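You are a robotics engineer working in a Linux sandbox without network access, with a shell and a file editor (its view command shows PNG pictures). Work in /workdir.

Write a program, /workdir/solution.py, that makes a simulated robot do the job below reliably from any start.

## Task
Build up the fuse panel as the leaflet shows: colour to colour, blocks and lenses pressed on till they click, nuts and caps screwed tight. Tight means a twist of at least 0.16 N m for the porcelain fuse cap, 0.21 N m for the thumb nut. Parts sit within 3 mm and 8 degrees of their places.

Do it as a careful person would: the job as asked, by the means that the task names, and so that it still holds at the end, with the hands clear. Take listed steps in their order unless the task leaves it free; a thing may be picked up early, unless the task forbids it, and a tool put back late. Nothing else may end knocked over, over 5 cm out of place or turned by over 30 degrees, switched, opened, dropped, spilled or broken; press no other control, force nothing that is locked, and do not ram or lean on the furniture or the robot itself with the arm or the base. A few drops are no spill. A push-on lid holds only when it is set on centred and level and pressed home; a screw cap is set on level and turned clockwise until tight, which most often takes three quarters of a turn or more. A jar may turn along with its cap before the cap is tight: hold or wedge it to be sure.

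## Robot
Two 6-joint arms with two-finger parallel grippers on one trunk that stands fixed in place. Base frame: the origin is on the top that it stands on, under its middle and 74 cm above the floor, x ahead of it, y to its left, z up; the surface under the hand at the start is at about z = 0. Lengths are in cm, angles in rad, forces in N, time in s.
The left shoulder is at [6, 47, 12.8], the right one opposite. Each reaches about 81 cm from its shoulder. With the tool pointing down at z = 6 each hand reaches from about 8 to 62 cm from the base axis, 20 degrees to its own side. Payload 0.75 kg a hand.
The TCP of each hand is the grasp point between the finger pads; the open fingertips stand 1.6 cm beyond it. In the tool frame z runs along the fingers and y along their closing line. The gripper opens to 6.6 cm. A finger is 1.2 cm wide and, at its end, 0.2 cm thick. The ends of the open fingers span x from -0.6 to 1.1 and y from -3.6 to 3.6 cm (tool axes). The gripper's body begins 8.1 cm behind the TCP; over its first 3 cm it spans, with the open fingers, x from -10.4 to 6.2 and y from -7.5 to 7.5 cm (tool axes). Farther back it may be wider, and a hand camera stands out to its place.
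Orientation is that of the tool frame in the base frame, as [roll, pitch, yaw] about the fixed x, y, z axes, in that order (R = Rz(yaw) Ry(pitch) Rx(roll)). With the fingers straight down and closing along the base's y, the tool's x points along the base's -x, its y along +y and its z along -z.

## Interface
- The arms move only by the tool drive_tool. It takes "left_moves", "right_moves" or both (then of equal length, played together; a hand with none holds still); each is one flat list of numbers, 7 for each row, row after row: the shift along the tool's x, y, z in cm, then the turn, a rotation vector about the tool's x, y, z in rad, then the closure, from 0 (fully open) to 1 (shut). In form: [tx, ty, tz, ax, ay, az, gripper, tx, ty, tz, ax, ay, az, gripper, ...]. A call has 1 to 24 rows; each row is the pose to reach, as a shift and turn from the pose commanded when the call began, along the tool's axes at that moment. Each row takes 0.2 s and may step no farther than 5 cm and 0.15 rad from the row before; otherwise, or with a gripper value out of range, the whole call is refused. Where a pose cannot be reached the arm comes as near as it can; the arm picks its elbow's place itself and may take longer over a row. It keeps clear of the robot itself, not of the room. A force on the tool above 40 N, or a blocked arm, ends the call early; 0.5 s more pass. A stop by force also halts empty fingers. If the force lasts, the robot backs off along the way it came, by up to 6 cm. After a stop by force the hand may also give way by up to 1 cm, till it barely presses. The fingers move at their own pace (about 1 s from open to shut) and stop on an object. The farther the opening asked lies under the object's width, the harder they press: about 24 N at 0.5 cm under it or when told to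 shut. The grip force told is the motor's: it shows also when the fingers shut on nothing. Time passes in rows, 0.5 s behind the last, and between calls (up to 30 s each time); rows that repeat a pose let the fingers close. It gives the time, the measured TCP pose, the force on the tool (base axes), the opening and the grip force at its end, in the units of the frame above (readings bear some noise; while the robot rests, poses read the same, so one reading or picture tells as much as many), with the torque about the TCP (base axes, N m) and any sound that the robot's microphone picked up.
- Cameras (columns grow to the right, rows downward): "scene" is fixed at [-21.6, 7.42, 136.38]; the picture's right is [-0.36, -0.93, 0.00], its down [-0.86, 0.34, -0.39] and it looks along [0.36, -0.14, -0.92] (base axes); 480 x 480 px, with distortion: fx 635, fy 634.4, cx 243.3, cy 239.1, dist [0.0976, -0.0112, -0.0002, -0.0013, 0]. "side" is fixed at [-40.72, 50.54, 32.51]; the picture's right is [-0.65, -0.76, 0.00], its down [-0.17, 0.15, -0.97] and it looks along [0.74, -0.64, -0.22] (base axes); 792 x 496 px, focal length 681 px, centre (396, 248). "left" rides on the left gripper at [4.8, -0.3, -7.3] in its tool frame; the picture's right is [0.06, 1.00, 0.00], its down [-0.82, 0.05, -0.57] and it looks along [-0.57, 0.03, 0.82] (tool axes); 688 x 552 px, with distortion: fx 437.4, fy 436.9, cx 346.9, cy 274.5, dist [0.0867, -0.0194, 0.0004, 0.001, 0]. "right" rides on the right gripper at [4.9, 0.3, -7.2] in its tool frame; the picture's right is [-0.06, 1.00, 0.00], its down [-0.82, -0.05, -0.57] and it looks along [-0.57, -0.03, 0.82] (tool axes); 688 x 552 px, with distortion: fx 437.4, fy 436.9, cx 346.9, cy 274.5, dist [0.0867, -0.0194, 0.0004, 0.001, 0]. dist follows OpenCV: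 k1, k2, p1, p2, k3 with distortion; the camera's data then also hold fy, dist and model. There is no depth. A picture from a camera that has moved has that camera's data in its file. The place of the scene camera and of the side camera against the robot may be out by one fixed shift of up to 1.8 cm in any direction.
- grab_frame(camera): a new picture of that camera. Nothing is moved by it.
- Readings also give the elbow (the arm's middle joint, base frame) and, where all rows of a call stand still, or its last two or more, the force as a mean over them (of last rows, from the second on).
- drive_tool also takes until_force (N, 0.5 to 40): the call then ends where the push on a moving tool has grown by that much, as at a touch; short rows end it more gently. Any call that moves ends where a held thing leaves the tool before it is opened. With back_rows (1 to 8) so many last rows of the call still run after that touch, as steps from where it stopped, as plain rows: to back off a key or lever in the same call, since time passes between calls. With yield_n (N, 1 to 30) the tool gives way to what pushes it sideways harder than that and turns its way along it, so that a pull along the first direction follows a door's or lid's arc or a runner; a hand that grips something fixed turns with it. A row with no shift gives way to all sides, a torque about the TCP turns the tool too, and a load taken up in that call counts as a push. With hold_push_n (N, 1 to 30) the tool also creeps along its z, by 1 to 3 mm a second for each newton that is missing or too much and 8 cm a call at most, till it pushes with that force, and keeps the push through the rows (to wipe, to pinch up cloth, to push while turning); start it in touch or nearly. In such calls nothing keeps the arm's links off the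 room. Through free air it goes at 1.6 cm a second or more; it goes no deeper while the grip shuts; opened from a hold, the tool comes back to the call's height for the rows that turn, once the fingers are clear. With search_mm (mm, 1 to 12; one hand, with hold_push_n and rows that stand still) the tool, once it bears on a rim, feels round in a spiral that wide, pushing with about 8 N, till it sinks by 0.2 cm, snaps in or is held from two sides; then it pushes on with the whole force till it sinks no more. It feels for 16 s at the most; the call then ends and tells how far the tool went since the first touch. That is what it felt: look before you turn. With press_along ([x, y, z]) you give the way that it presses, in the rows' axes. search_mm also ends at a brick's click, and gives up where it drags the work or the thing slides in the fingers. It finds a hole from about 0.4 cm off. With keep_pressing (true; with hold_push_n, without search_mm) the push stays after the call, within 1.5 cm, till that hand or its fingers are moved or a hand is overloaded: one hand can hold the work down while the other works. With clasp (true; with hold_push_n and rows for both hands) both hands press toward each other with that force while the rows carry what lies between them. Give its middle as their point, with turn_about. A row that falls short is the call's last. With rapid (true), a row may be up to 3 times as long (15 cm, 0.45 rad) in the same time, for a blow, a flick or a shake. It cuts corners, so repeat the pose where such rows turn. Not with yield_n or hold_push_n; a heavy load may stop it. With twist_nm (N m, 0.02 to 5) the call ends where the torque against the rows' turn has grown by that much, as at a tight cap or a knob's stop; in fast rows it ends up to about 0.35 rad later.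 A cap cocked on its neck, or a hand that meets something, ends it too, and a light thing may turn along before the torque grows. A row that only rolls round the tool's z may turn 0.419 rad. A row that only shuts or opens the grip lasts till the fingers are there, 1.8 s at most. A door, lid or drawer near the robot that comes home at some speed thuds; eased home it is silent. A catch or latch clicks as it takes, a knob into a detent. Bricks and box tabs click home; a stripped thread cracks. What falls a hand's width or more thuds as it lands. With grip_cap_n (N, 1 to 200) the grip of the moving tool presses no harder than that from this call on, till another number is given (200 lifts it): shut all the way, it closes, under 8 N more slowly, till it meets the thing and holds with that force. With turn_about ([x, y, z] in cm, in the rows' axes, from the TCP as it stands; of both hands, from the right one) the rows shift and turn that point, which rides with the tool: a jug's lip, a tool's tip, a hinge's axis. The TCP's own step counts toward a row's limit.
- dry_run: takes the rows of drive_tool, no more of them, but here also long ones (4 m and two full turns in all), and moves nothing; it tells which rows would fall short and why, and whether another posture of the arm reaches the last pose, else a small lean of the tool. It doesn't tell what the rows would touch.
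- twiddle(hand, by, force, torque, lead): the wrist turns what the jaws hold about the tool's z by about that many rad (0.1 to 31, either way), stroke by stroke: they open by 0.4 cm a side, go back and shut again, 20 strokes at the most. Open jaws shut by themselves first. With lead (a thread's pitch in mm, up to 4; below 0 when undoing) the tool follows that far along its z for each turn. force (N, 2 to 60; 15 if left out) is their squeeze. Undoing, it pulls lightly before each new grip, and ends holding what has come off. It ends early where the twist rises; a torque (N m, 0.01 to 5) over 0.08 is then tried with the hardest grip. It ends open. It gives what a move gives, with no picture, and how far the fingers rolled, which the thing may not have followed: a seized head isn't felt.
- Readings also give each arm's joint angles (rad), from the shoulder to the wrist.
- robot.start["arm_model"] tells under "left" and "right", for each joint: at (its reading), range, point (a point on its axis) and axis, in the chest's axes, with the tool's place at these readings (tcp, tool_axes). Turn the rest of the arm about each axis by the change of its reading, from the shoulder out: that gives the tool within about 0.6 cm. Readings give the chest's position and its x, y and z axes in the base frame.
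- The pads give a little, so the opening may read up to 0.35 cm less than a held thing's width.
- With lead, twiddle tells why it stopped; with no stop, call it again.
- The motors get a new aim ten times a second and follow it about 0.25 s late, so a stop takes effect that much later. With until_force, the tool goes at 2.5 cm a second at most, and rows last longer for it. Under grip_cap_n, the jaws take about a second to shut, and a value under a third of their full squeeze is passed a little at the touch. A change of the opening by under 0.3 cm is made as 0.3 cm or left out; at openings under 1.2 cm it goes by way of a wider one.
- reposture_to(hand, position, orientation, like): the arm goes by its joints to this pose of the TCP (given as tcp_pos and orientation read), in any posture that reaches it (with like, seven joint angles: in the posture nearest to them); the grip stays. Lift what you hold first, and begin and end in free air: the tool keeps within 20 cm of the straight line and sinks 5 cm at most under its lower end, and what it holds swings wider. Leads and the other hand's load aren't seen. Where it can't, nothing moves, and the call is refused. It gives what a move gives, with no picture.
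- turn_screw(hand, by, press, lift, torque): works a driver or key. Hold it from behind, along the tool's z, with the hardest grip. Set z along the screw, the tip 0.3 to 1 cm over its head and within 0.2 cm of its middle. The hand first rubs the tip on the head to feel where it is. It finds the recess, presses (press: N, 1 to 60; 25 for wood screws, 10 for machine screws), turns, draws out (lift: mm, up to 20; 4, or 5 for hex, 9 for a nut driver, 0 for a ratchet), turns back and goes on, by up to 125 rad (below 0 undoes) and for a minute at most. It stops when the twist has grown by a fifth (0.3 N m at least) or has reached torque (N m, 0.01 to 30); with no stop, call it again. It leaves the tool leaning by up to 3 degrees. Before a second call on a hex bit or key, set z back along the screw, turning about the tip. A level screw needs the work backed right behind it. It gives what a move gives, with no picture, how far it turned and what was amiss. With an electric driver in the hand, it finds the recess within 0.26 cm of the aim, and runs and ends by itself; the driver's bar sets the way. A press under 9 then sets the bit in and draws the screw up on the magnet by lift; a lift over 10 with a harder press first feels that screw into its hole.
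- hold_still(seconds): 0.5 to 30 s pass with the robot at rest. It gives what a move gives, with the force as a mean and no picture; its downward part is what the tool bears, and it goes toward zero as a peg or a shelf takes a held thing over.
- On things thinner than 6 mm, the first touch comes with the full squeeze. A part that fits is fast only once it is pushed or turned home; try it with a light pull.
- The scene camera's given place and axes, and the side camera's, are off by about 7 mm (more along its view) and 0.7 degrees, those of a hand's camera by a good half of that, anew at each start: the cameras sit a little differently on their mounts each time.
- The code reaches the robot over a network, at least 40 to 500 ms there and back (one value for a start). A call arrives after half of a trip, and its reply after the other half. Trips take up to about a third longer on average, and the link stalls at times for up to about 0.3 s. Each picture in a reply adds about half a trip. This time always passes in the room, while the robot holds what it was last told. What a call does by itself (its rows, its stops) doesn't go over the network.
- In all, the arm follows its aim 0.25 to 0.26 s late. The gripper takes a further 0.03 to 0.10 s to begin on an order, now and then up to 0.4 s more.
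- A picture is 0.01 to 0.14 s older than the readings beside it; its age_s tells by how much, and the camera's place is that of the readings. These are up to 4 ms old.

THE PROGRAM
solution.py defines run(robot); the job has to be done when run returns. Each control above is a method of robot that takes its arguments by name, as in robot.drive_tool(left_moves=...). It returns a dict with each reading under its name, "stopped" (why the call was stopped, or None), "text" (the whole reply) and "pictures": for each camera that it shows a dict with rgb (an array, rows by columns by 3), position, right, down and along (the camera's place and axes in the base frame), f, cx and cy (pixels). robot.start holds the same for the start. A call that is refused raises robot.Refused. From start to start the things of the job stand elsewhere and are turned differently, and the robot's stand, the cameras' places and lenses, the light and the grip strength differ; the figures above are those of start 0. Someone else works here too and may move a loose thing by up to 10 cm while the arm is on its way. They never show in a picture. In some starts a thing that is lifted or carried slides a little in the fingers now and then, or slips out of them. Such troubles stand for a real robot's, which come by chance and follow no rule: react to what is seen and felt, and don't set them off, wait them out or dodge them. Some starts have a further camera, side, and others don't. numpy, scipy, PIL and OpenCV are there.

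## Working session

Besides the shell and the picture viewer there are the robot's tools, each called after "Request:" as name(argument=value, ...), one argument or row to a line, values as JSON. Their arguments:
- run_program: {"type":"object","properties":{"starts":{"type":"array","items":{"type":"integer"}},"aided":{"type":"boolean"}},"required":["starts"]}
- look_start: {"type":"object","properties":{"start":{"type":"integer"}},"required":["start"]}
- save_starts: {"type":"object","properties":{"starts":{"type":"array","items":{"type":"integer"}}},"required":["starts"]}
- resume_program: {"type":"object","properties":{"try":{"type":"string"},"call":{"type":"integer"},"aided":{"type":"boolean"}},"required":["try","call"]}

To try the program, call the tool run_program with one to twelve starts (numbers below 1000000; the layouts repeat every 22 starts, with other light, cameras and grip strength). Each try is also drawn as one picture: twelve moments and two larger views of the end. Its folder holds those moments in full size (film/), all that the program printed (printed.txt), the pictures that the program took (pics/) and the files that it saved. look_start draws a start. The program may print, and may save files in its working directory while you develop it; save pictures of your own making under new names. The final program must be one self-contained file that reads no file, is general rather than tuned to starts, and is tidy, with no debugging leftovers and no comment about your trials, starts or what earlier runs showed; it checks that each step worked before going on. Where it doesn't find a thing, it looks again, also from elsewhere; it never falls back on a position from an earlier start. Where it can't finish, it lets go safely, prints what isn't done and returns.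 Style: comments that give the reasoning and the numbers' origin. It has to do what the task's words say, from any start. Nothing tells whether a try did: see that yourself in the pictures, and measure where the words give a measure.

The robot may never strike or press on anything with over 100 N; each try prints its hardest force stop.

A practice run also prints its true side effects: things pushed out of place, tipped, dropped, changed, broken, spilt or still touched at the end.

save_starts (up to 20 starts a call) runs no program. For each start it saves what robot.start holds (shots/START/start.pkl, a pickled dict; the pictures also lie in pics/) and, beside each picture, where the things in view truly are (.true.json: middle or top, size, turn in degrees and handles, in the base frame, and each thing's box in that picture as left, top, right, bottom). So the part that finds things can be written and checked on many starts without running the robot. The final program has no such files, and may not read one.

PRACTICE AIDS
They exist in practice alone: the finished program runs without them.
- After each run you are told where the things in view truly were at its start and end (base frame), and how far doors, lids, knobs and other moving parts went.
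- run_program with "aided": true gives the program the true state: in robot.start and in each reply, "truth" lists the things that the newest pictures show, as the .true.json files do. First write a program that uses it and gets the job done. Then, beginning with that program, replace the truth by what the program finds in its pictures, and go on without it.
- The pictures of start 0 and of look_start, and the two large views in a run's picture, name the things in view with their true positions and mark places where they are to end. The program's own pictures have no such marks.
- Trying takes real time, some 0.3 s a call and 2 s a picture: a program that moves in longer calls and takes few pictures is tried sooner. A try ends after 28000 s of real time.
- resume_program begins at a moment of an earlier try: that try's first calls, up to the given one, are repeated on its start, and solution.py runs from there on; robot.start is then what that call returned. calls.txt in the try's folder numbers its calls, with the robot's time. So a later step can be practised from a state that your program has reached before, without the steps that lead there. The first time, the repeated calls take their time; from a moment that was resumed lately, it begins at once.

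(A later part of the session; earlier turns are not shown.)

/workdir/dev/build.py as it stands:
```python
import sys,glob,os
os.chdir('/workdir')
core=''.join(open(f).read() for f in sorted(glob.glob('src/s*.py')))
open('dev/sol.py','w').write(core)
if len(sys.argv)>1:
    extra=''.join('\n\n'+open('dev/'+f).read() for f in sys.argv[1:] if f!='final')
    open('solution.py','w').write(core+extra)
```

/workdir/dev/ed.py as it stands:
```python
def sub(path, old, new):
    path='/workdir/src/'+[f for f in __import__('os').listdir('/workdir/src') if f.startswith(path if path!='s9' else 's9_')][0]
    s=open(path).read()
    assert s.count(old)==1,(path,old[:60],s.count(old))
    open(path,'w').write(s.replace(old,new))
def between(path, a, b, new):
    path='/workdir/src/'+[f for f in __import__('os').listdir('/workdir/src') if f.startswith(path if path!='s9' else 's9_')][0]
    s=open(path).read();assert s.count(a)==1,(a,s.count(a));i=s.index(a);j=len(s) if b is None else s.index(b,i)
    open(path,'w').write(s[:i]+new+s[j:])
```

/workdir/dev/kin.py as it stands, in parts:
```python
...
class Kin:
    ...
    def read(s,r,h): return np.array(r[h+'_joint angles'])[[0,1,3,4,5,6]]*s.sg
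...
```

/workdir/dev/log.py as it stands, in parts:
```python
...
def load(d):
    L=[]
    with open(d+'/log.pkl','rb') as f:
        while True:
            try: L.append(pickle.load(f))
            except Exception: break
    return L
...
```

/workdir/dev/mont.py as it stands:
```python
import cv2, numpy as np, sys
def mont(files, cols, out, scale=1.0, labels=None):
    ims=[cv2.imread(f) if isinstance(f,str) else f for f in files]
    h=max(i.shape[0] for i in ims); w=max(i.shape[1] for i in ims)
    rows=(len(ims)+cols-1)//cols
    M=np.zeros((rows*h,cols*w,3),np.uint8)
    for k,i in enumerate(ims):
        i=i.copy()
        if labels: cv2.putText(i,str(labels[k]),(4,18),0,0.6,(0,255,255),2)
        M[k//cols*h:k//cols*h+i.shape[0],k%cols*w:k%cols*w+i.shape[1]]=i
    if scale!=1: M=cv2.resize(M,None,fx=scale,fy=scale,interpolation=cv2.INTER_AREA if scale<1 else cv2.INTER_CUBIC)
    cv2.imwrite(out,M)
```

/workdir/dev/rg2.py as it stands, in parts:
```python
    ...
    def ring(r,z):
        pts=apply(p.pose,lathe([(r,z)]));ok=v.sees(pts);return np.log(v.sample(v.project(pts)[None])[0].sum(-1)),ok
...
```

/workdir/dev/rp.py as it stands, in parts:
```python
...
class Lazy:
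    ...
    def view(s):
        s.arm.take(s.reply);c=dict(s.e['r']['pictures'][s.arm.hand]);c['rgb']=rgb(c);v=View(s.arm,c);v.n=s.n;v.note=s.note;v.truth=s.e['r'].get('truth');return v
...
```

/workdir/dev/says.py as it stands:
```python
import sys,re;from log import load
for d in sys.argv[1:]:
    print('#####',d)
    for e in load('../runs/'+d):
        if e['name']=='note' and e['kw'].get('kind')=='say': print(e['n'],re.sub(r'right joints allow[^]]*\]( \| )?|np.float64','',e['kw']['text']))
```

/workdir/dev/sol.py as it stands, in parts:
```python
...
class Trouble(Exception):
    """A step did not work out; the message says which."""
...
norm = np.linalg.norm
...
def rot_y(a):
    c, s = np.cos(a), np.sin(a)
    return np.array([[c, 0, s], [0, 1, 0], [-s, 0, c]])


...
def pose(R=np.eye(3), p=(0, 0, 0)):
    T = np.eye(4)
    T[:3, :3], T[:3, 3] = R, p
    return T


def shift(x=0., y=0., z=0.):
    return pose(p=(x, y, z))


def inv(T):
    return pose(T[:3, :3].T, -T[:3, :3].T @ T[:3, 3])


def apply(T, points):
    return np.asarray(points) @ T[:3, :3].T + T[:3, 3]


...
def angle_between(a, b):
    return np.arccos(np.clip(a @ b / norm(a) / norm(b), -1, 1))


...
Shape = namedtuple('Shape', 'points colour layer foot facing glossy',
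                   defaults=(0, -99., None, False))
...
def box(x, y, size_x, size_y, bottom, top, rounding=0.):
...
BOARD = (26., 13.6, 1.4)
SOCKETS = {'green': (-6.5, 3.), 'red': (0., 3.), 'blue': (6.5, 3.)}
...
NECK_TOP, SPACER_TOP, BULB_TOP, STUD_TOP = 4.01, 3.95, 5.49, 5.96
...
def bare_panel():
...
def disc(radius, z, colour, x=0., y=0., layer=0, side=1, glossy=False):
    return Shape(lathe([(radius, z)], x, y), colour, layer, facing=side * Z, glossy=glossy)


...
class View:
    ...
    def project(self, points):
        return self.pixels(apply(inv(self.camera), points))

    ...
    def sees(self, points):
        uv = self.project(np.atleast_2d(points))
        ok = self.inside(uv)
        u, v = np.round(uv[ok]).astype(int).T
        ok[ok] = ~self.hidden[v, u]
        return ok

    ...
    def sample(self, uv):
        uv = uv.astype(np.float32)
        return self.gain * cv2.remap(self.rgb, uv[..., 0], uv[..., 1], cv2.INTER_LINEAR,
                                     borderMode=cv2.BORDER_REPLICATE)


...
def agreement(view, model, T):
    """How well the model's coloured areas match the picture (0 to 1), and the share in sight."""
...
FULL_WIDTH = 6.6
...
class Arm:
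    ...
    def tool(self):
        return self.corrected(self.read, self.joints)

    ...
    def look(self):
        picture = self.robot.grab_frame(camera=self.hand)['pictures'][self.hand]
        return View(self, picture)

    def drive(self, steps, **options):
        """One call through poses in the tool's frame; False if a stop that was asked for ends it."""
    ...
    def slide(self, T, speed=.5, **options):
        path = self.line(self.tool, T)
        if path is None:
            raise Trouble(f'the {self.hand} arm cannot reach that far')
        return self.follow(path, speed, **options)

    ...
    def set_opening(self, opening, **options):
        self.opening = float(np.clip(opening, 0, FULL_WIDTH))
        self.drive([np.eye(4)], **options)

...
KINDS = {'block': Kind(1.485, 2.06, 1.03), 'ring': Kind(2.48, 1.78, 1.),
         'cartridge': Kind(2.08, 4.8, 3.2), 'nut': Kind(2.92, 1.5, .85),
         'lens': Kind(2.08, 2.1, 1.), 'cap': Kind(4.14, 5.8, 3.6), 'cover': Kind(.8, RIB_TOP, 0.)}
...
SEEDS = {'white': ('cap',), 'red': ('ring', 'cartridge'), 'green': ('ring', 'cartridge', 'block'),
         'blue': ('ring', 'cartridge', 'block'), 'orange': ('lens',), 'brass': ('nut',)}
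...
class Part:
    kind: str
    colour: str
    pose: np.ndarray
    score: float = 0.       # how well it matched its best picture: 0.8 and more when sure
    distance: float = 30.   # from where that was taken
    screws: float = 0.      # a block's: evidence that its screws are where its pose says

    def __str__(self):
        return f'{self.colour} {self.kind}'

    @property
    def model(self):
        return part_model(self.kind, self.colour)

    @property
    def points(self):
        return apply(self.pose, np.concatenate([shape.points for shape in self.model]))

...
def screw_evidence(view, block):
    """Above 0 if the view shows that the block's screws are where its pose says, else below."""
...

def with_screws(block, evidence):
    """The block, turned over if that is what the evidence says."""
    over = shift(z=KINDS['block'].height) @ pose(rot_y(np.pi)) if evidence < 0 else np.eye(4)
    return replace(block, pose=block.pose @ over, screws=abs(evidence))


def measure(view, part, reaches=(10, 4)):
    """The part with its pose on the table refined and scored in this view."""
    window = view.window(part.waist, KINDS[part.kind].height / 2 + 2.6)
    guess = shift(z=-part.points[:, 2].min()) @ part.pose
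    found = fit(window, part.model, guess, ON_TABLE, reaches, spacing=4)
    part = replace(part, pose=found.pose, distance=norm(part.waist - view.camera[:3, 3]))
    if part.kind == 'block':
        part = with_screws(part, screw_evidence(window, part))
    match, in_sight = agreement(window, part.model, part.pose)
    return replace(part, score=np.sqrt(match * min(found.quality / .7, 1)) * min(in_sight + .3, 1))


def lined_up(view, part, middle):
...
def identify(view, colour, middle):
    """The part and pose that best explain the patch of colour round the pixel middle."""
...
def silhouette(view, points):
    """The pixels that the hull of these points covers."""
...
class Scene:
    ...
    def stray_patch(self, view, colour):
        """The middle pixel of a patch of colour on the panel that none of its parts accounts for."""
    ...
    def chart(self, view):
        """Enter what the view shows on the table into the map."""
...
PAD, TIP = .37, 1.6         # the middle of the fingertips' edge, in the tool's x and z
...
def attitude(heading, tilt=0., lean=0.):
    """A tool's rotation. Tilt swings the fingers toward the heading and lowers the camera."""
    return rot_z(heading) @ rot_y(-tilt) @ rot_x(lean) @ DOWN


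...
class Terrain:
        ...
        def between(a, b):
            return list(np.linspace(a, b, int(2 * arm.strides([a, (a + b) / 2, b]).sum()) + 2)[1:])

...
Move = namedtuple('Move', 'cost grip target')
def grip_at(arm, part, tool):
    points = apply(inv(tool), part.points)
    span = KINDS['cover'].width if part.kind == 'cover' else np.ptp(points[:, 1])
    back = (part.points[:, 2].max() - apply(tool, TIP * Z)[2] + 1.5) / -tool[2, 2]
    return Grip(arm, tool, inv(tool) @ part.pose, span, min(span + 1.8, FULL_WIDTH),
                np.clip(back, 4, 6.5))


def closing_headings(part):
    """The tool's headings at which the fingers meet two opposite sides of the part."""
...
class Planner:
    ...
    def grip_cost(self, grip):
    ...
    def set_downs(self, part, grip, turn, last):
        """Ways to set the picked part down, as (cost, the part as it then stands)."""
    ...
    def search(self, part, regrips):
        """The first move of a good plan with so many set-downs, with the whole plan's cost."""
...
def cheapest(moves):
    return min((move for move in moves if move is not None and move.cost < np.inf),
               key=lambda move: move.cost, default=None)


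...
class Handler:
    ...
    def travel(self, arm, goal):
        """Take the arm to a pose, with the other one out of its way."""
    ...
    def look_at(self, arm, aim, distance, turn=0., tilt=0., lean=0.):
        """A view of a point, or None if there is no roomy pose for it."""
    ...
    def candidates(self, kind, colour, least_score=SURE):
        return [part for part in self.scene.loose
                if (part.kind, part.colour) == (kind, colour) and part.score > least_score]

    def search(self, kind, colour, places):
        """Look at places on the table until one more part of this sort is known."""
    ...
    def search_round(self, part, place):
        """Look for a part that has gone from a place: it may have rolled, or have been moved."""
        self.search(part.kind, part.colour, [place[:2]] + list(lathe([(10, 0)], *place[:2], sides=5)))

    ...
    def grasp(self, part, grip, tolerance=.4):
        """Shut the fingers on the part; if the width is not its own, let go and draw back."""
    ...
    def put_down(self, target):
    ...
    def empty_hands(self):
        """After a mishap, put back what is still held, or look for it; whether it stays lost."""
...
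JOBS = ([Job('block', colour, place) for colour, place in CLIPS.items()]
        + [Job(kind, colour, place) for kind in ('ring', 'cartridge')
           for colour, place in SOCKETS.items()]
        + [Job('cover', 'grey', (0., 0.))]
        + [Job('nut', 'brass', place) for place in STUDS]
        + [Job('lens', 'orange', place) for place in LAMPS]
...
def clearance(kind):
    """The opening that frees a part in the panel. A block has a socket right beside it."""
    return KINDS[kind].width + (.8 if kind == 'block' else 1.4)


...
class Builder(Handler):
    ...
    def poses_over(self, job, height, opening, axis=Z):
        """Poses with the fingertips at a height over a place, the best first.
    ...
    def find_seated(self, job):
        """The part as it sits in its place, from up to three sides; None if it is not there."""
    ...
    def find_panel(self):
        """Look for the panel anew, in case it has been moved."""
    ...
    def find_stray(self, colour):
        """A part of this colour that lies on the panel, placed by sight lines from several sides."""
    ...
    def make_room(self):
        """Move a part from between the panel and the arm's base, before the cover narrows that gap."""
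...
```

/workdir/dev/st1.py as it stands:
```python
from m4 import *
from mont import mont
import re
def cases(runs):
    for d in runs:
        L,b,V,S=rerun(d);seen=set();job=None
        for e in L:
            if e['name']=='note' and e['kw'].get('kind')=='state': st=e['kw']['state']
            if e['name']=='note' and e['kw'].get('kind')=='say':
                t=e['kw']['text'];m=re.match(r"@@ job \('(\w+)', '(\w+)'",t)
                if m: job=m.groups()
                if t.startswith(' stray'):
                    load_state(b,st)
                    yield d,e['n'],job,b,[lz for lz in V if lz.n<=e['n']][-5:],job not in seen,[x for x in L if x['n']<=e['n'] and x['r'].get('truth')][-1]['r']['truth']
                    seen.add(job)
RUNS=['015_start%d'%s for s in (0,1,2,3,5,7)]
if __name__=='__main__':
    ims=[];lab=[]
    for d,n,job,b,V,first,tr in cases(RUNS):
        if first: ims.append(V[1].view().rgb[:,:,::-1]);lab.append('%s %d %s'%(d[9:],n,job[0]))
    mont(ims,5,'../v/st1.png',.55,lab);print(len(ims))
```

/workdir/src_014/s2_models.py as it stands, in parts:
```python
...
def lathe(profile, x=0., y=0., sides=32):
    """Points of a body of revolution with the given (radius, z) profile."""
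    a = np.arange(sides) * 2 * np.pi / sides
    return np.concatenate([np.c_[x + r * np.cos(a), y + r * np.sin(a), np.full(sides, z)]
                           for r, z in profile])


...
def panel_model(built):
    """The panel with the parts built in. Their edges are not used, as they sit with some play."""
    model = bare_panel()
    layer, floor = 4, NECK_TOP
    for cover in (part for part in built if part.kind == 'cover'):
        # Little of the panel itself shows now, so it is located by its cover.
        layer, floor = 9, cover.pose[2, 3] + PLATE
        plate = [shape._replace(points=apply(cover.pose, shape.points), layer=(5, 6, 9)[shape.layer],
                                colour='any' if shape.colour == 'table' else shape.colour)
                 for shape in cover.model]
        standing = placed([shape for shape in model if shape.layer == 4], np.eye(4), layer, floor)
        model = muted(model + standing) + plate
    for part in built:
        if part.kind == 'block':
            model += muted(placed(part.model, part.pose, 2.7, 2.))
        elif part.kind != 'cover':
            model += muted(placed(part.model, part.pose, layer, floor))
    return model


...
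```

View /workdir/v/rg2.png

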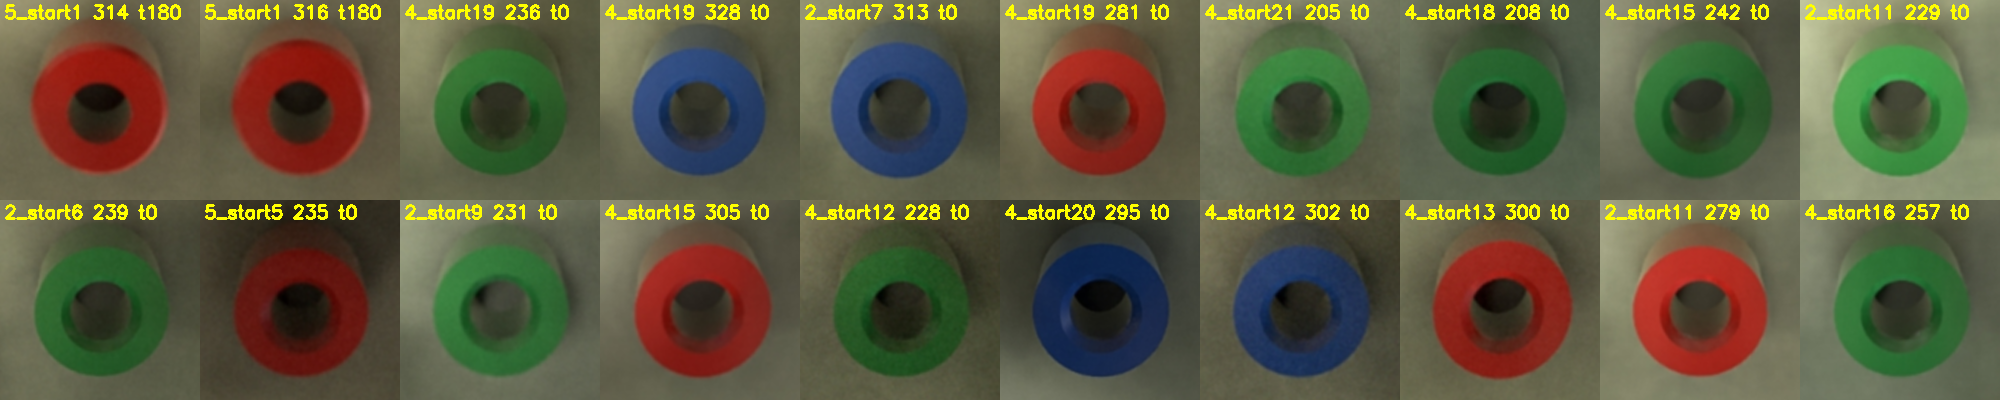

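```bash
cd /workdir/dev; cat o2.py; python3 o2.py 2>&1 | tail -30; cat state.py; cat log.py
```

```text
from log import load
import sys,glob
for d in sorted(glob.glob('../runs/01[0-4]_*')):
    try: L=load(d)
    except Exception: continue
    last=None
    for e in L:
        if e['name']=='note' and e['kw'].get('kind')=='say' and ('@@' in e['kw']['text']): last=e['kw']['text'][:40]
        if e['name']=='drive_tool':
            h='right' if 'right_moves' in e['kw'] else 'left'
            if len(e['kw'][h+'_moves'])==7 and e['kw'][h+'_moves'][6]==1 and e['r'][h+'_finger_force']>5 and not cl: t0=e['r']['clock'];p0=e['r'][h+'_tcp_pos']
            cl=e['kw'][h+'_moves'][-1]==1
            s=e['r']['stopped'] or ''
            if 'left the tool' in s and not any(k in e['kw'] for k in('twist_nm','hold_push_n')): print(d[8:],e['n'],last,h,'after %.1f s'%(e['r']['clock']-t0),p0,e['r'][h+'_tcp_pos'],e['r'].get('heard'))
011_start0 302 @@ job ('cartridge', 'green') call 277 t right after 2.0 s [15.58, -3.27, 4.3] [15.24, -3.26, 7.26] None
012_start0 737 @@ install ('nut', 'brass') call 736 t 1 right after 5.1 s [41.74, -52.1, 1.9] [41.35, -49.54, 10.58] None
012_start0 1209 @@ job ('cap', 'white') call 1200 t 2367 left after 1.6 s [7.67, 7.81, 2.33] [7.77, 7.83, 5.47] None
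012_start6 628 @@ install ('nut', 'brass') call 627 t 1 right after 5.9 s [39.82, -39.75, 1.92] [38.36, -36.57, 10.9] None
014_start16 145 @@ install ('block', 'blue') call 142 t  right after 12.1 s [36.09, -44.38, 2.7] [3.34, -15.29, 5.71] None
014_start16 933 @@ job ('cap', 'white') call 903 t 2015. right after 1.9 s [28.09, -1.54, 5.35] [27.9, -1.7, 8.21] None
014_start16 1065 @@ install ('cap', 'white') call 1064 t  right after 6.1 s [15.07, -1.54, 5.24] [16.15, -3.44, 16.6] thud
def dump_state(b,label):
    d={k:v for k,v in b.__dict__.items() if k not in('robot','arms','scene','arm','load')}
    part=lambda p:dict(p.__dict__)
    st=dict(arms={h:{k:(tuple(v) if k=='fingers' and v is not None else v) for k,v in a.__dict__.items() if k not in('robot','reply')} for h,a in b.arms.items()},
        panel=b.scene.panel,built=[part(p) for p in b.scene.built],loose=[part(p) for p in b.scene.loose],votes=__import__('zlib').compress(b.scene.votes.tobytes(),1),
        own={k:v for k,v in d.items() if isinstance(v,(int,float,str,np.ndarray))})
    b.robot.note(kind='state',label=label,state=st);return st
def load_state(b,st):
    for h,a in b.arms.items():
        a.__dict__.update(st['arms'][h]);a.fingers=a.fingers and Fit(*a.fingers)
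    b.scene.panel=st['panel'];b.scene.built=[Part(**p) for p in st['built']];b.scene.loose=[Part(**p) for p in st['loose']]
    b.scene.votes=np.frombuffer(__import__('zlib').decompress(st['votes']),np.int16).reshape(4,*GRID).copy();b.__dict__.update(st['own'])
import pickle,time,cv2
class Logged:
    def __init__(s,robot):
        s.r=robot;s.Refused=robot.Refused;s.start=robot.start;s.n=0;s.f=open('log.pkl','wb');s.t0=time.time()
        s.dump('start',{},robot.start)
    def dump(s,name,kw,r):
        d={k:v for k,v in r.items() if k!='pictures'};d['pictures']={}
        for c,p in r.get('pictures',{}).items():
            d['pictures'][c]={k:v for k,v in p.items() if k!='rgb'}
            d['pictures'][c]['jpg']=cv2.imencode('.jpg',p['rgb'][:,:,::-1],[cv2.IMWRITE_JPEG_QUALITY,98,cv2.IMWRITE_JPEG_SAMPLING_FACTOR,cv2.IMWRITE_JPEG_SAMPLING_FACTOR_444])[1].tobytes()
        pickle.dump(dict(n=s.n,name=name,kw=kw,r=d,t=time.time()-s.t0),s.f);s.f.flush()
    def note(s,**kw): pickle.dump(dict(n=s.n,name='note',kw=kw,r={'pictures':{}},t=time.time()-s.t0),s.f);s.f.flush()
    def __getattr__(s,name):
        def call(**kw):
            r=getattr(s.r,name)(**kw);s.n+=1;s.dump(name,kw,r);return r
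        return call
def load(d):
    L=[]
    with open(d+'/log.pkl','rb') as f:
        while True:
            try: L.append(pickle.load(f))
            except Exception: break
    return L
def rgb(p):
    import numpy as np
    return cv2.imdecode(np.frombuffer(p['jpg'],np.uint8),1)[:,:,::-1].copy()
```

```bash
cd /workdir/dev; python3 st1.py
```

```text
25
```

View /workdir/v/st1.png

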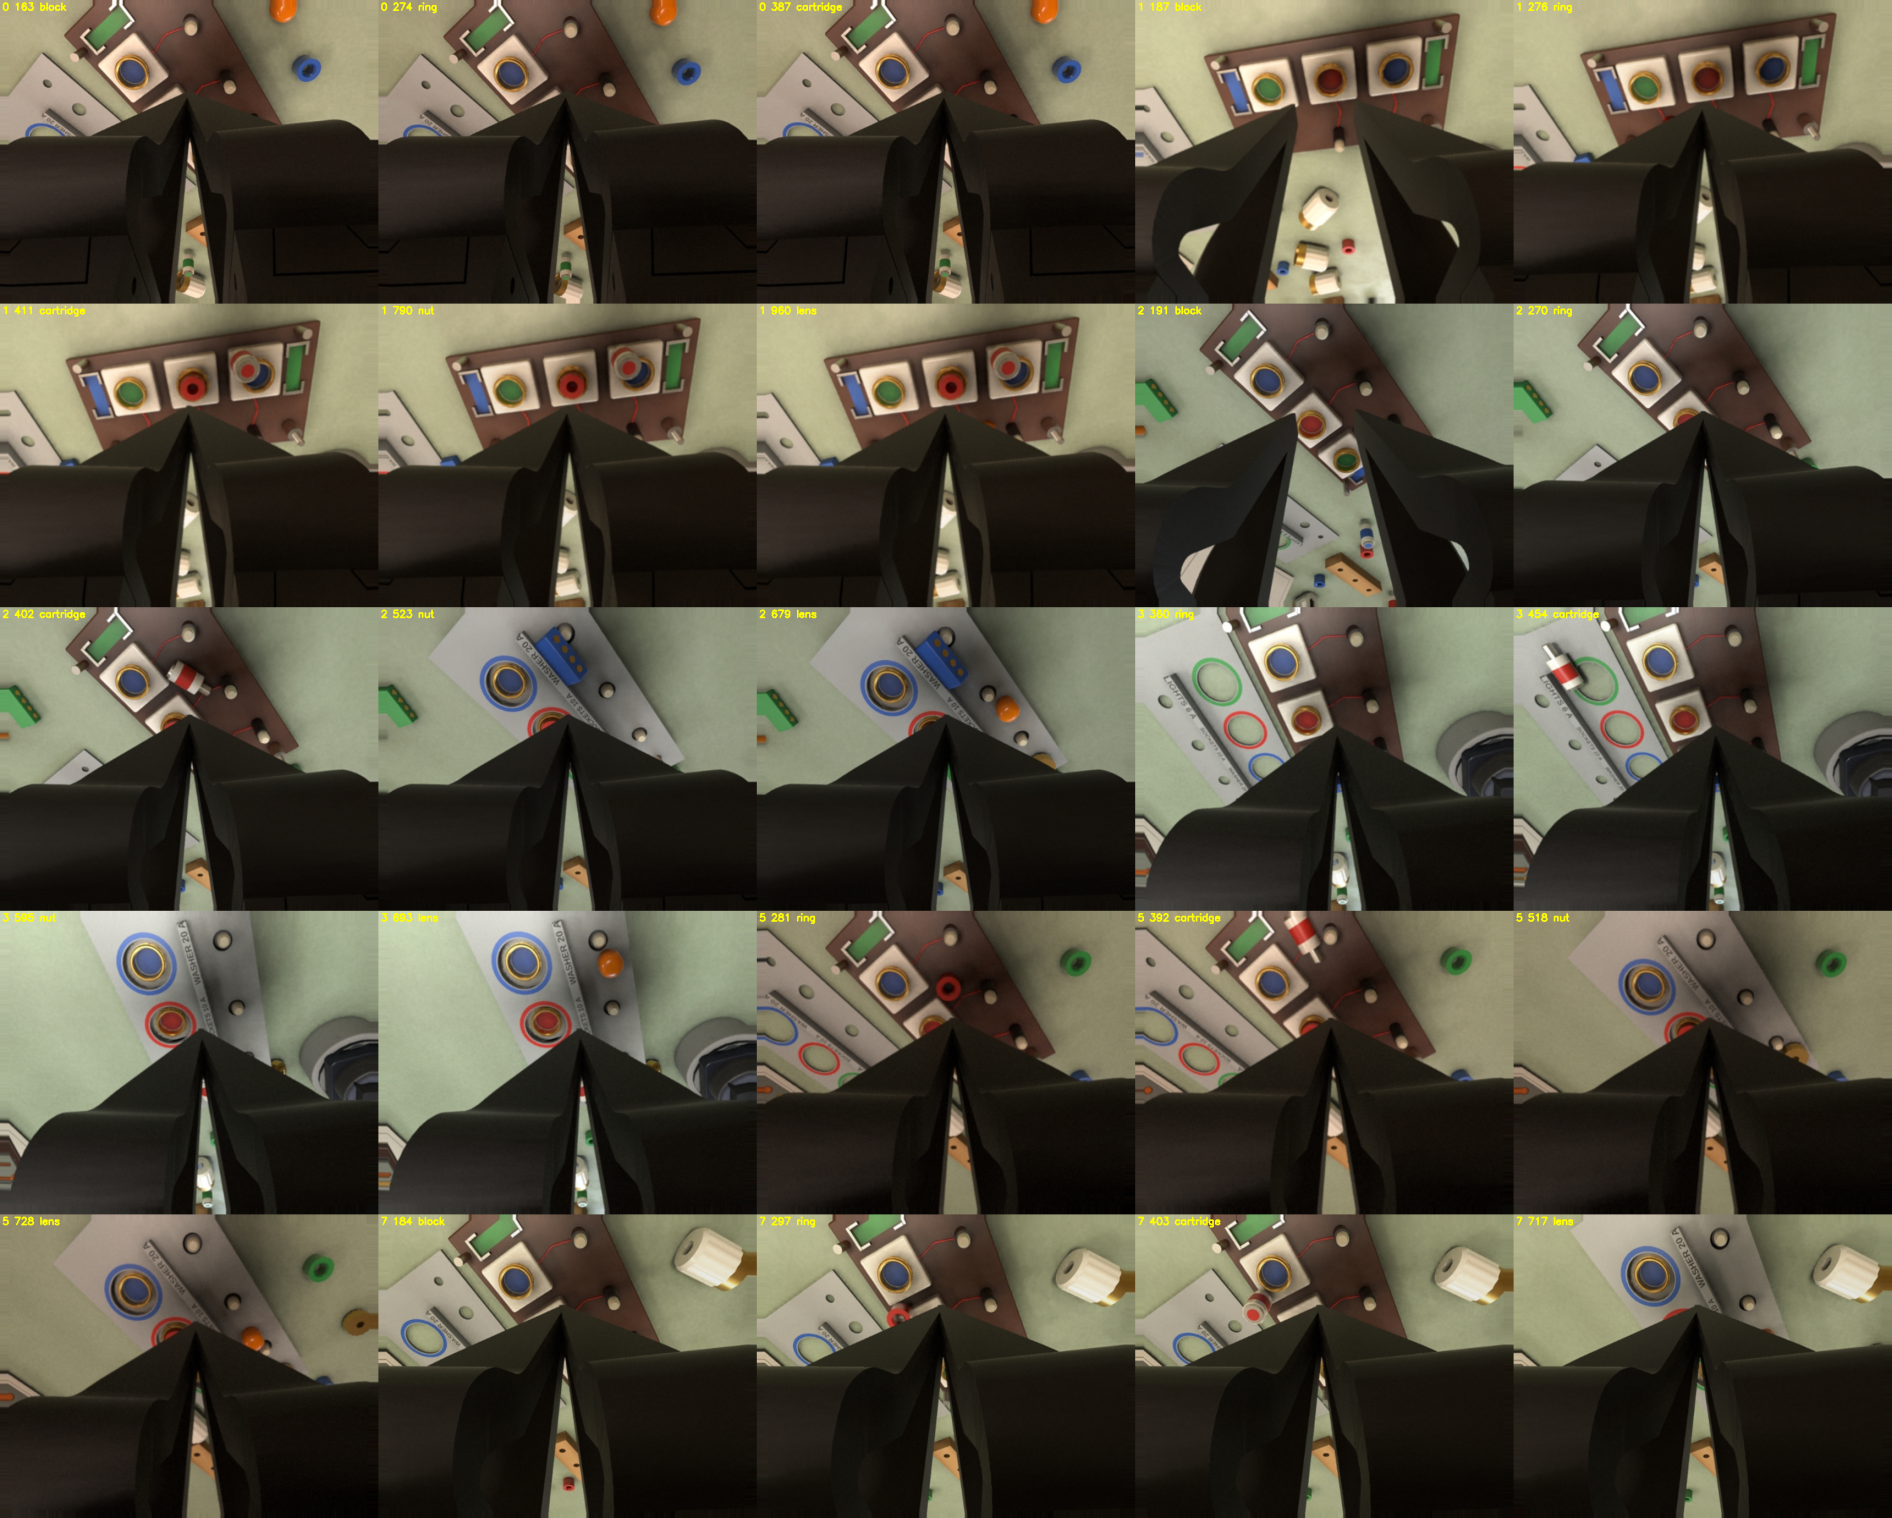

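```bash
cd /workdir/dev; for s in 0 1 2 3 5 7; do echo "== $s"; python3 says.py 015_start$s | grep -E "DROPPED|FAILED" | sed -E 's/np.float64//g; s/array//g' | cut -c1-230; done
```

```text
== 0
129 DROPPED block ((-11.0), (5.0)) truth ([(([-11.15,   0.32]), 90, [2.1, 3.6]), (([ 12.45, -11.76]), 90, [0.0, 1.5])], [28.4, -14.6], -94.0)
203 FAILED Job(kind='block', colour='blue', place=(-10.8, 2.6)) the blue ring lies on the panel, out of reach
240 DROPPED ring ((-4.63828678602416), (5.0)) truth ([(([ 0.17, 13.34]), 90, [-0.1, 3.4]), (([ -4.68, -11.86]), 0, [0.0, 1.8])], [28.4, -14.6], -94.0)
318 FAILED Job(kind='ring', colour='red', place=(0.0, 3.0)) the red ring lies on the panel, out of reach
353 DROPPED cartridge ((-0.1515260945637218), (5.0)) truth ([(([-7.15,  9.02]), 89, [-0.1, 2.9])], [28.4, -14.6], -94.0)
431 FAILED Job(kind='cartridge', colour='red', place=(0.0, 3.0)) the red ring lies on the panel, out of reach
486 DROPPED nut ((-11.0), (-5.0)) truth ([(([ -7.11, -13.03]), 0, [0.0, 1.5]), (([ 21.05, -10.06]), 0, [0.0, 1.5])], [28.4, -14.6], -94.0)
660 DROPPED lens ((3.837699592977568), (-5.0)) truth ([(([  2.25, -12.07]), 0, [0.0, 2.1]), (([11.51, -8.32]), 180, [0.0, 2.1])], [28.4, -14.5], -94.0)
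749 DROPPED cap ((5.096359228987115), (5.0)) truth ([], [28.4, -14.5], -94.0)
== 1
147 DROPPED block ((-11.0), (5.0)) truth ([(([-18.75,  -8.48]), 77, [0.0, 1.9])], [14.9, -18.2], 168.0)
208 FAILED Job(kind='block', colour='blue', place=(-10.8, 2.6)) the blue ring lies on the panel, out of reach
242 DROPPED ring ((-5.440277540426591), (-0.0014230933443100113)) truth ([(([  6.83, -15.31]), 0, [0.0, 1.8]), (([-5.14, -2.73]), 180, [1.5, 3.3])], [14.9, -18.2], 168.0)
376 DROPPED cartridge ((4.749766339918924), (5.0)) truth ([(([4.76, 5.  ]), 0, [3.1, 7.9])], [14.9, -18.3], 168.0)
603 FAILED Job(kind='cartridge', colour='red', place=(0.0, 3.0)) no red cartridge is to be had
728 FAILED Job(kind='cover', colour='grey', place=(0.0, 0.0)) the grey cover has turned in the fingers
754 DROPPED nut ((-11.0), (-4.8898547714564)) truth ([(([-12.59, -18.22]), 0, [0.0, 1.5])], [14.8, -18.3], 168.0)
925 DROPPED lens ((3.6179110023571166), (-4.515971696294797)) truth ([(([ 3.56, -3.74]), 0, [1.5, 3.6])], [14.9, -18.2], 168.0)
1031 DROPPED cap ((-2.787882445455911), (5.0)) truth ([], [14.9, -18.2], 168.0)
== 2
147 DROPPED block ((-7.677706848748093), (5.0)) truth ([(([-2.95, 18.71]), 90, [0.4, 1.9]), (([13.26, 15.85]), 90, [0.0, 1.5])], [23.0, -22.9], -88.0)
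198 FAILED Job(kind='block', colour='blue', place=(-10.8, 2.6)) a part slipped out of the right hand
236 DROPPED ring ((-5.875393314917446), (1.3859975172877643)) truth ([(([-17.18,  -4.5 ]), 0, [0.0, 1.8]), (([-6.65,  3.02]), 40, [2.8, 6.2])], [22.3, -23.1], -89.0)
368 DROPPED cartridge ((0.06114411718282575), (-2.7259424769857263)) truth ([(([ 2.78, -1.45]), 90, [1.2, 3.9]), (([-21.82,  10.58]), 0, [0.0, 4.8])], [22.2, -23.3], -89.0)
446 FAILED Job(kind='cartridge', colour='red', place=(0.0, 3.0)) the red cartridge lies on the panel, out of reach
487 DROPPED nut ((-6.329519316396821), (-0.9724414110183348)) truth ([(([  7.8 , -11.54]), 0, [0.0, 1.5]), (([-6.45,  2.81]), 142, [3.0, 6.7])], [22.2, -23.3], -89.0)
645 DROPPED lens ((-2.353886403800948), (-5.0)) truth ([(([19.7 ,  0.06]), 0, [0.0, 2.1]), (([-2.19, -4.86]), 0, [4.4, 6.5])], [22.2, -23.3], -89.0)
752 DROPPED cap ((0.7485385583371542), (-1.0882305353282362)) truth ([(([ 0.08, -1.1 ]), 0, [5.7, 11.5])], [22.2, -23.2], -89.0)
== 3
133 DROPPED block ((-8.870342421173332), (5.0)) truth ([(([-21.16,   9.23]), 180, [0.0, 2.1])], [16.0, -12.3], -91.0)
265 DROPPED ring ((5.936023172953567), (5.0)) truth ([(([-24.07,   4.08]), 0, [0.0, 1.8]), (([12.05, 14.71]), 90, [-0.1, 3.4])], [16.0, -12.3], -91.0)
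382 FAILED Job(kind='ring', colour='red', place=(0.0, 3.0)) the red ring lies on the panel, out of reach
420 DROPPED cartridge ((5.5618070549282645), (5.0)) truth ([(([ 9.06, 13.56]), 91, [0.2, 2.7])], [16.0, -12.3], -91.0)
508 FAILED Job(kind='cartridge', colour='red', place=(0.0, 3.0)) the red ring lies on the panel, out of reach
556 DROPPED nut ((-11.0), (-5.0)) truth ([(([-12.3 ,  -8.05]), 142, [-0.4, 3.4])], [15.7, -12.9], -93.0)
643 FAILED Job(kind='nut', colour='brass', place=(-10.8, -4.2)) the brass nut lies on the panel, out of reach
659 DROPPED lens ((4.002064483048194), (-5.0)) truth ([(([19.13, 11.42]), 0, [0.0, 2.1]), (([ 4.56, -4.77]), 0, [4.4, 6.5])], [15.7, -12.9], -93.0)
769 DROPPED cap ((3.1808373571242026), (5.0)) truth ([(([3.15, 4.87]), 0, [4.4, 10.2])], [15.7, -12.9], -93.0)
== 5
137 DROPPED block ((-11.0), (5.0)) truth ([(([-17.3,   1.2]), 90, [0.0, 1.5])], [27.5, -15.0], -90.0)
247 DROPPED ring ((2.7298664362179785), (-0.8324907390418832)) truth ([(([ -3.7, -12.9]), 0, [0.0, 1.8]), (([ 2.7, -1.1]), 0, [1.5, 3.3]), (([-20. ,  -7.8]), 0, [0.0, 1.8])], [27.5, -15.0], -90.0)
358 DROPPED cartridge ((4.6803513605980225), (0.3835285227438985)) truth ([(([ 7.5, -2.1]), 90, [1.3, 3.8])], [27.5, -15.0], -90.0)
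441 FAILED Job(kind='cartridge', colour='red', place=(0.0, 3.0)) the red cartridge lies on the panel, out of reach
480 DROPPED nut ((-9.664472184179388), (-3.28057234148453)) truth ([(([24.1,  3.8]), 0, [0.0, 1.5]), (([-8.8, -4.9]), 0, [4.4, 5.9])], [27.5, -15.0], -90.0)
694 DROPPED lens ((-4.84062525915796), (-3.76610232047802)) truth ([(([15.5, -9.5]), 0, [0.0, 2.1]), (([18.1,  1.6]), 0, [0.0, 2.1]), (([-4.3, -3.8]), 0, [4.4, 6.5])], [27.5, -15.0], -90.0)
772 FAILED Job(kind='lens', colour='orange', place=(0.0, -4.2)) the orange lens lies on the panel, out of reach
== 7
149 DROPPED block ((-11.0), (4.934810270782293)) truth ([(([-9.49, -2.27]), 90, [1.5, 3.0])], [23.5, -10.6], -88.0)
215 FAILED Job(kind='block', colour='blue', place=(-10.8, 2.6)) the blue ring is stuck on the panel
263 DROPPED ring ((2.852026353975571), (5.0)) truth ([(([2.75, 4.85]), 3, [3.0, 5.0]), (([-19.17, -12.62]), 0, [0.0, 1.8])], [23.5, -12.9], -93.0)
369 DROPPED cartridge ((4.720133758045083), (5.0)) truth ([(([5.03, 5.27]), 0, [3.1, 7.9]), (([-24.21,  -0.37]), 0, [0.0, 4.8])], [23.5, -12.9], -93.0)
524 DROPPED nut ((-11.0), (-5.0)) truth ([(([14.59, 19.69]), 0, [0.0, 1.5]), (([-16.65, -16.69]), 0, [0.0, 1.5])], [23.5, -12.8], -93.0)
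681 DROPPED lens ((-4.395362218627478), (-5.0)) truth ([(([-4.68, -4.35]), 0, [4.4, 6.5])], [23.5, -12.8], -93.0)
798 DROPPED cap ((1.5302075042240233), (-2.8158629695824393)) truth ([], [23.5, -12.8], -93.0)
```

```bash
cd /workdir/dev; rm -rf ../src_015; cp -r ../src ../src_015; cat > /tmp/e1.py <<'EOF'
from ed import *
# --- which end is the top
sub('s5',"""    screws: float = 0.      # a block's: evidence that its screws are where its pose says
""","""    top: float = 0.         # a block's or ring's: evidence that its top is where its pose says
""")
sub('s5','''def with_screws(block, evidence):
    """The block, turned over if that is what the evidence says."""
    over = shift(z=KINDS['block'].height) @ pose(rot_y(np.pi)) if evidence < 0 else np.eye(4)
    return replace(block, pose=block.pose @ over, screws=abs(evidence))
''','''def funnel_evidence(view, ring):
    """The same for the funnel in a ring's top, which shows from close by and from above.

    The funnel's colour differs from the face round it by 10 % and more; on the
    underside the same two circles differ by under 4 %.
    """
    side, height = round(ring.pose[2, 2]), KINDS['ring'].height
    circles = apply(ring.pose, lathe([(radius, height * (side > 0)) for radius in (.72, .92)]))
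    if not side or ring.distance > 17 or not view.sees(circles).all():
        return 0.
    funnel, face = np.log(view.sample(view.project(circles).reshape(2, -1, 2)) + 10)
    return side * (1. if np.median(abs(funnel - face).mean(1)) > .065 else -1.)


# The two ends of these parts have one outline, and are told apart by a detail.
TOP_MARKS = {'block': screw_evidence, 'ring': funnel_evidence}


def with_top(part, evidence):
    """The part, turned over if that is what the evidence says."""
    over = shift(z=KINDS[part.kind].height) @ pose(rot_y(np.pi)) if evidence < 0 else np.eye(4)
    return replace(part, pose=part.pose @ over, top=abs(evidence))
''')
sub('s5',"""    if part.kind == 'block':
        part = with_screws(part, screw_evidence(window, part))
    match, in_sight = agreement(window, part.model, part.pose)
""","""    match, in_sight = agreement(window, part.model, part.pose)
    if part.kind in TOP_MARKS:
        part = with_top(part, TOP_MARKS[part.kind](window, part))
""")
EOF
grep -n "screws" ../src/*.py; sed -n 1,200p ../src/s2_models.py | grep -n "ring" 
```

```text
../src/s5_parts.py:26:    screws: float = 0.      # a block's: evidence that its screws are where its pose says
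../src/s5_parts.py:73:    if kind == 'block':     # which face bears the screws is settled afterwards
../src/s5_parts.py:81:    """Above 0 if the view shows that the block's screws are where its pose says, else below."""
../src/s5_parts.py:98:def with_screws(block, evidence):
../src/s5_parts.py:101:    return replace(block, pose=block.pose @ over, screws=abs(evidence))
../src/s5_parts.py:111:        part = with_screws(part, screw_evidence(window, part))
../src/s6_scene.py:76:            best = with_screws(best, sum(rival.screws * (rival.pose[:3, 2] @ best.pose[:3, 2])
../src/s6_scene.py:92:            # A block is read again and again, since few views show its screws.
../src/s6_scene.py:95:                if block.kind == 'block' and block.screws < 2:
../src/s8_handling.py:208:        if part.kind == 'block' and part.screws < 1.5:
75:    if kind == 'ring':
```

```bash
cd /workdir/dev; python3 - <<'EOF'
s=open('/tmp/e1.py').read()
i=s.index("sub('s5',\"\"\"    if part.kind == 'block':\n        part = with_screws")
s=s[:i]+'''sub('s5',"""    if part.kind == 'block':
        part = with_screws(part, screw_evidence(window, part))
""","""    if part.kind in TOP_MARKS:
        part = with_top(part, TOP_MARKS[part.kind](window, part))
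""")
'''
open('/tmp/e1.py','w').write(s)
EOF
cat >> /tmp/e1.py <<'EOF'
sub('s2',"""        return [Shape(lathe([(1.24, 0), (1.24, 1.78)]), 'dark ' + colour, foot=.5),
                disc(1.24, 1.78, colour, glossy=True), disc(.57, 1.58, 'black', layer=1),
                disc(.57, 0, 'black', layer=1, side=-1)]
""","""        return [Shape(lathe([(1.24, 0), (1.24, 1.78)]), 'dark ' + colour, foot=.5),
                disc(1.24, 1.78, colour, glossy=True), disc(.57, 1.58, 'black', layer=1),
                disc(1.24, 0, colour, side=-1), disc(.57, 0, 'black', layer=1, side=-1)]
""")
sub('s6',"""        if best.kind == 'block':
            best = with_screws(best, sum(rival.screws * (rival.pose[:3, 2] @ best.pose[:3, 2])
                                         for rival in [part] + rivals))
""","""        if best.kind in TOP_MARKS:
            best = with_top(best, sum(rival.top * round(rival.pose[:3, 2] @ best.pose[:3, 2])
                                      for rival in [part] + rivals))
""")
sub('s6',"block.screws < 2","block.top < 2")
sub('s8',"part.screws < 1.5","part.top < 1.5")
sub('s8',"""    turn = 0.
    if angle_between(part.pose[:3, 2], seen.pose[:3, 2]) > .3:
        return None
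""","""    turn, alike = 0., part.pose[:3, 2] @ seen.pose[:3, 2]
    either_way = seen.kind in TOP_MARKS and not seen.top
    if (abs(alike) if either_way else alike) < np.cos(.3):
        return None
""")
sub('s5',"""def identify(view, colour, middle):
""","""def identify(view, colour, middle, kinds=()):
""")
sub('s5',"    for kind in SEEDS[colour]:\n","    for kind in kinds or SEEDS[colour]:\n")
# --- strays
between('s6',"    def stray_patch(self","    def chart(self",'''    def stray_patches(self, view, colour, plate):
        """The patches of a colour on or beside a plate, the panel or the cover, that are not its own."""
        necks = [disc(1.35, NECK_TOP, name, *place) for name, place in SOCKETS.items()]
        things = [(bare_panel() + necks, self.panel)]       # a socket's colour shows in its neck
        things += [(part.model, self.panel @ part.pose) for part in self.built]
        things += [(part.model, part.pose) for part in self.loose if part.score > .6]
        own = np.zeros(view.size[::-1], np.uint8)
        for model, T in things:
            for shape in model:
                if shape.colour.endswith(colour):
                    own |= silhouette(view, apply(T, shape.points))
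        view = copy(view)
        near = silhouette(view, apply(plate, box(0, 0, BOARD[0] + 5, BOARD[1] + 5, 0, BULB_TOP)))
        view.hidden = view.hidden | ~near | (cv2.dilate(own, np.ones((11, 11), np.uint8)) > 0)
        return patches(view, colour, .7)

''')
sub('s5','''def patches(view, colour, smallest''','''def identify_raised(view, colour, middle, kind):
    """The same for a part that lies on something else: it is read as if at the board's height."""
    floor, view = shift(z=BOARD[2]), copy(view)
    view.camera = inv(floor) @ view.camera
    part = identify(view, colour, middle, [kind])
    return part and replace(part, pose=floor @ part.pose)


def triangulated(readings):
    """The best of several (eye, part), moved to where most of their sight lines meet; or None."""
    for some in (some for count in (4, 3, 2) for some in combinations(readings, count)):
        ways = np.array([(part.waist - eye) / norm(part.waist - eye) for eye, part in some])
        across = np.concatenate([np.eye(3) - np.outer(way, way) for way in ways])
        eyes = np.concatenate([eye - way * (way @ eye) for way, (eye, _) in zip(ways, some)])
        point = np.linalg.lstsq(across, eyes, rcond=None)[0]
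        apart = max(angle_between(a, b) for a, b in combinations(ways, 2)) > .25
        if apart and abs(across @ point - eyes).max() < .35 and .3 < point[2] < 8:
            best = max((part for _, part in some), key=lambda part: part.score)
            return replace(best, pose=shift(*point - best.waist) @ best.pose)
    return None


def patches(view, colour, smallest''')
between('s9',"    def find_stray(self","    def make_room(self",'''    def find_stray(self, job):
        """A part of this sort that has fallen on the panel or the cover, seen from several sides."""
        covers = [part.pose for part in self.scene.loose if part.kind == 'cover']
        for plate in [self.scene.panel] + covers:
            readings = []
            for turn in (0, 1.3, -1.3, 2.6):
                view = self.look_at(self.arm, plate[:3, 3] + 2 * Z, 27, turn)
                middles = self.scene.stray_patches(view, job.colour, plate) if view else []
                parts = (identify_raised(view, job.colour, uv, job.kind) for uv in middles[:2])
                readings += [(view.camera[:3, 3], part) for part in parts if part and part.score > .45]
            part = triangulated(readings)
            if part is not None:
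                return part
        return None

    def salvage(self, job):
        """If a part has fallen on the panel or the cover, take it back to the table."""
        # A cap's white cannot be told from the cover's grey.
        part = None if job.kind in ('cap', 'cover') else self.find_stray(job)
        move = part and Planner(self.scene, self.arms, None).to_salvage(part)
        if move is None:
            return
        arm, grip = self.arm, move.grip
        self.scene.failed_grips.append(grip.tool)
        self.travel(arm, grip.tool @ shift(z=-grip.back))
        arm.set_opening(grip.opening)
        arm.slide(grip.tool, .3, until_force=10)
        if not self.grasp(part, grip, tolerance=1.):
            raise Trouble(f'the {part} could not be taken off the panel')
        self.load = self.load._replace(part=move.target)
        if not arm.slide(shift(z=4.5) @ arm.tool, .3, until_force=12):
            self.load = None
            arm.set_opening(arm.width + 1)
            arm.slide(shift(z=4.5) @ arm.tool, .3)
            raise Trouble(f'the {part} is stuck on the panel')
        self.put_down(move.target)

''')
sub('s7','''    def picks(self, part, turns_left):''','''    def to_salvage(self, part):
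        """The best grip for taking a part from among the panel's fittings, and a place for it."""
        moves = []
        for heading, depth, room in product(closing_headings(part), (.6, .2, -.2, -.5), (1.8, .8)):
            R = attitude(heading)
            grip = grip_at(self.right, part, pose(R, part.waist - R @ [PAD, 0, TIP - depth]))
            grip = grip._replace(opening=min(grip.span + room, FULL_WIDTH))
            moves.append(Move(self.grip_cost(grip) - 2 * depth - .5 * room + .2 * grip.span, grip, None))
        move = cheapest(moves)
        target = move and next(self.set_downs(part, move.grip, 0, False), None)
        return target and move._replace(target=target[1])

    def picks(self, part, turns_left):''')
sub('s9',"""                    lost = self.empty_hands()
                    self.find_panel()
                    part = self.find_seated(job)
                    if part is None and (lost or not self.candidates(job.kind, job.colour)
                                         or attempt > 1):
                        self.salvage(job)
""","""                    self.empty_hands()
                    self.find_panel()
                    part = self.find_seated(job)
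                    needed = sum(other[:2] == job[:2] for other in JOBS[JOBS.index(job):])
                    if part is None and len(self.candidates(job.kind, job.colour)) < needed:
                        self.salvage(job)
""")
between('s8',"    def empty_hands(self","def motion_between",'''    def empty_hands(self):
        """After a mishap, put back what is still held, or look for it where it fell."""
        if self.load is None:
            return
        part, grip, _ = self.load
        arm = grip.arm
        arm.drive([np.eye(4)])
        if arm.width > grip.span - .6:
            self.put_down(part)
        else:
            self.load = None
            self.search_round(part, arm.tool[:3, 3])


''')
sub('s8',"""        self.travel(arm, T)
        return arm.look()
""","""        self.travel(arm, T)
        if arm.opening < FULL_WIDTH:        # shut fingers hide half of the picture
            arm.set_opening(FULL_WIDTH)
        return arm.look()
""")
sub('s9',"""        poses = self.poses_over(job, home.points[:, 2].max() + 2.5, clearance(job.kind))
""","""        self.arm.opening = clearance(job.kind)
        poses = self.poses_over(job, home.points[:, 2].max() + 2.5, self.arm.opening)
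""")
sub('s9',"""    return replace(part, pose=inv(panel) @ found.pose, score=found.quality)
""","""    part = replace(part, pose=inv(panel) @ found.pose)
    # What seems to lie well below its seat is the coloured floor of an empty clip or socket.
    return replace(part, score=found.quality * (part.pose[2, 3] > seat.home - .6))
""")
EOF
PYTHONPATH=. python3 /tmp/e1.py && python3 build.py && cat data.py | head -30; for d in ../runs/014_*; do python3 says.py $(basename $d) | grep " seated"; done | sed -E 's/np.float64//g' | awk '{k=$3} {print}' | python3 -c "
import sys,re,collections,numpy as np
D=collections.defaultdict(list)
for l in sys.stdin:
    m=re.search(r'seated (\w+) \[(.*?)\] tilt (\S+) q (\S+)',l)
    D[m[1]].append([*map(float,m[2].split()),float(m[4])])
for k,v in D.items(): v=np.array(v);print(k,len(v),np.percentile(v[:,2],[0,5,50,95,100]),np.percentile(v[:,3],[0,5,50]))
"
```

```text
from c1 import *
def session(st,run='005'):
    L,A,V=replay(f'../runs/{run}_start{st}');P=None;truth=None
    for e in L:
        k=e['kw']
        if e['name']=='note' and k.get('kind')=='calibration':
            a=A[k['hand']];a.offset,a.flex,a.mount,a.calibrated=k['offset'],k['flex'],k['mount'],True;P=k['P']
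        if e['name']=='note' and k.get('kind')=='truth': truth=k['truth']
    for a in A.values(): a.gain=white_balance([v for v in V if v.arm is a and v.note.get('kind')=='survey'])
    for v in V: v.refresh()
    return A,V,P,truth
def crop(v,c,half=3.2,out=330):
    uv=v.project(np.array(c));r=half*v.f/norm(np.array(c)-v.camera[:3,3]);s=out/(2*r)
    M=np.array([[s,0,out/2-s*uv[0]],[0,s,out/2-s*uv[1]]]);return cv2.warpAffine(v.rgb[:,:,::-1],M,(out,out),flags=cv2.INTER_CUBIC),M

PAL={'table':(110,150,110),'white':(255,255,255),'brass':(40,170,220),'red':(0,0,255),'green':(0,255,0),'blue':(255,60,0),'orange':(0,110,255),'black':(0,0,0),'glare':(255,0,255),'any':(90,70,70)}
def classimg(v):
    pal=np.zeros((len(COLOURS),3),np.uint8)
    for k,c in PAL.items(): pal[COLOUR_INDEX[k]]=c
    return pal[v.classes]
def overlay(v,model,T,c=None,half=3,out=270,camera=None,**kw):
    im,M=crop(v,T[:3,3] if c is None else c,half,out);l=outline(v,model,inv(v.camera if camera is None else camera)@T,spacing=4,**kw)
    if l:
        for p in l.uv@M[:,:2].T+M[:,2]: cv2.circle(im,tuple(np.round(p*16).astype(int)),14,(255,0,255),-1,cv2.LINE_AA,4)
    return im
block 25 [0.02  0.052 0.12  0.232 0.34 ] [0.62  0.642 0.69 ]
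ring 37 [-0.02 -0.01  0.02  0.04  0.1 ] [0.48 0.5  0.56]
cartridge 45 [0.08  0.09  0.14  0.418 0.54 ] [0.56  0.612 0.69 ]
cover 14 [-0.21   -0.093   0.015   0.0505  0.07  ] [0.08  0.119 0.715]
nut 28 [-0.1    -0.0665  0.01    0.1455  0.38  ] [0.05   0.0705 0.71  ]
lens 38 [-0.13   -0.056   0.015   0.0975  0.15  ] [0.74 0.76 0.8 ]
cap 51 [-0.18 -0.11  0.08  0.24  0.33] [0.16  0.175 0.76 ]
```

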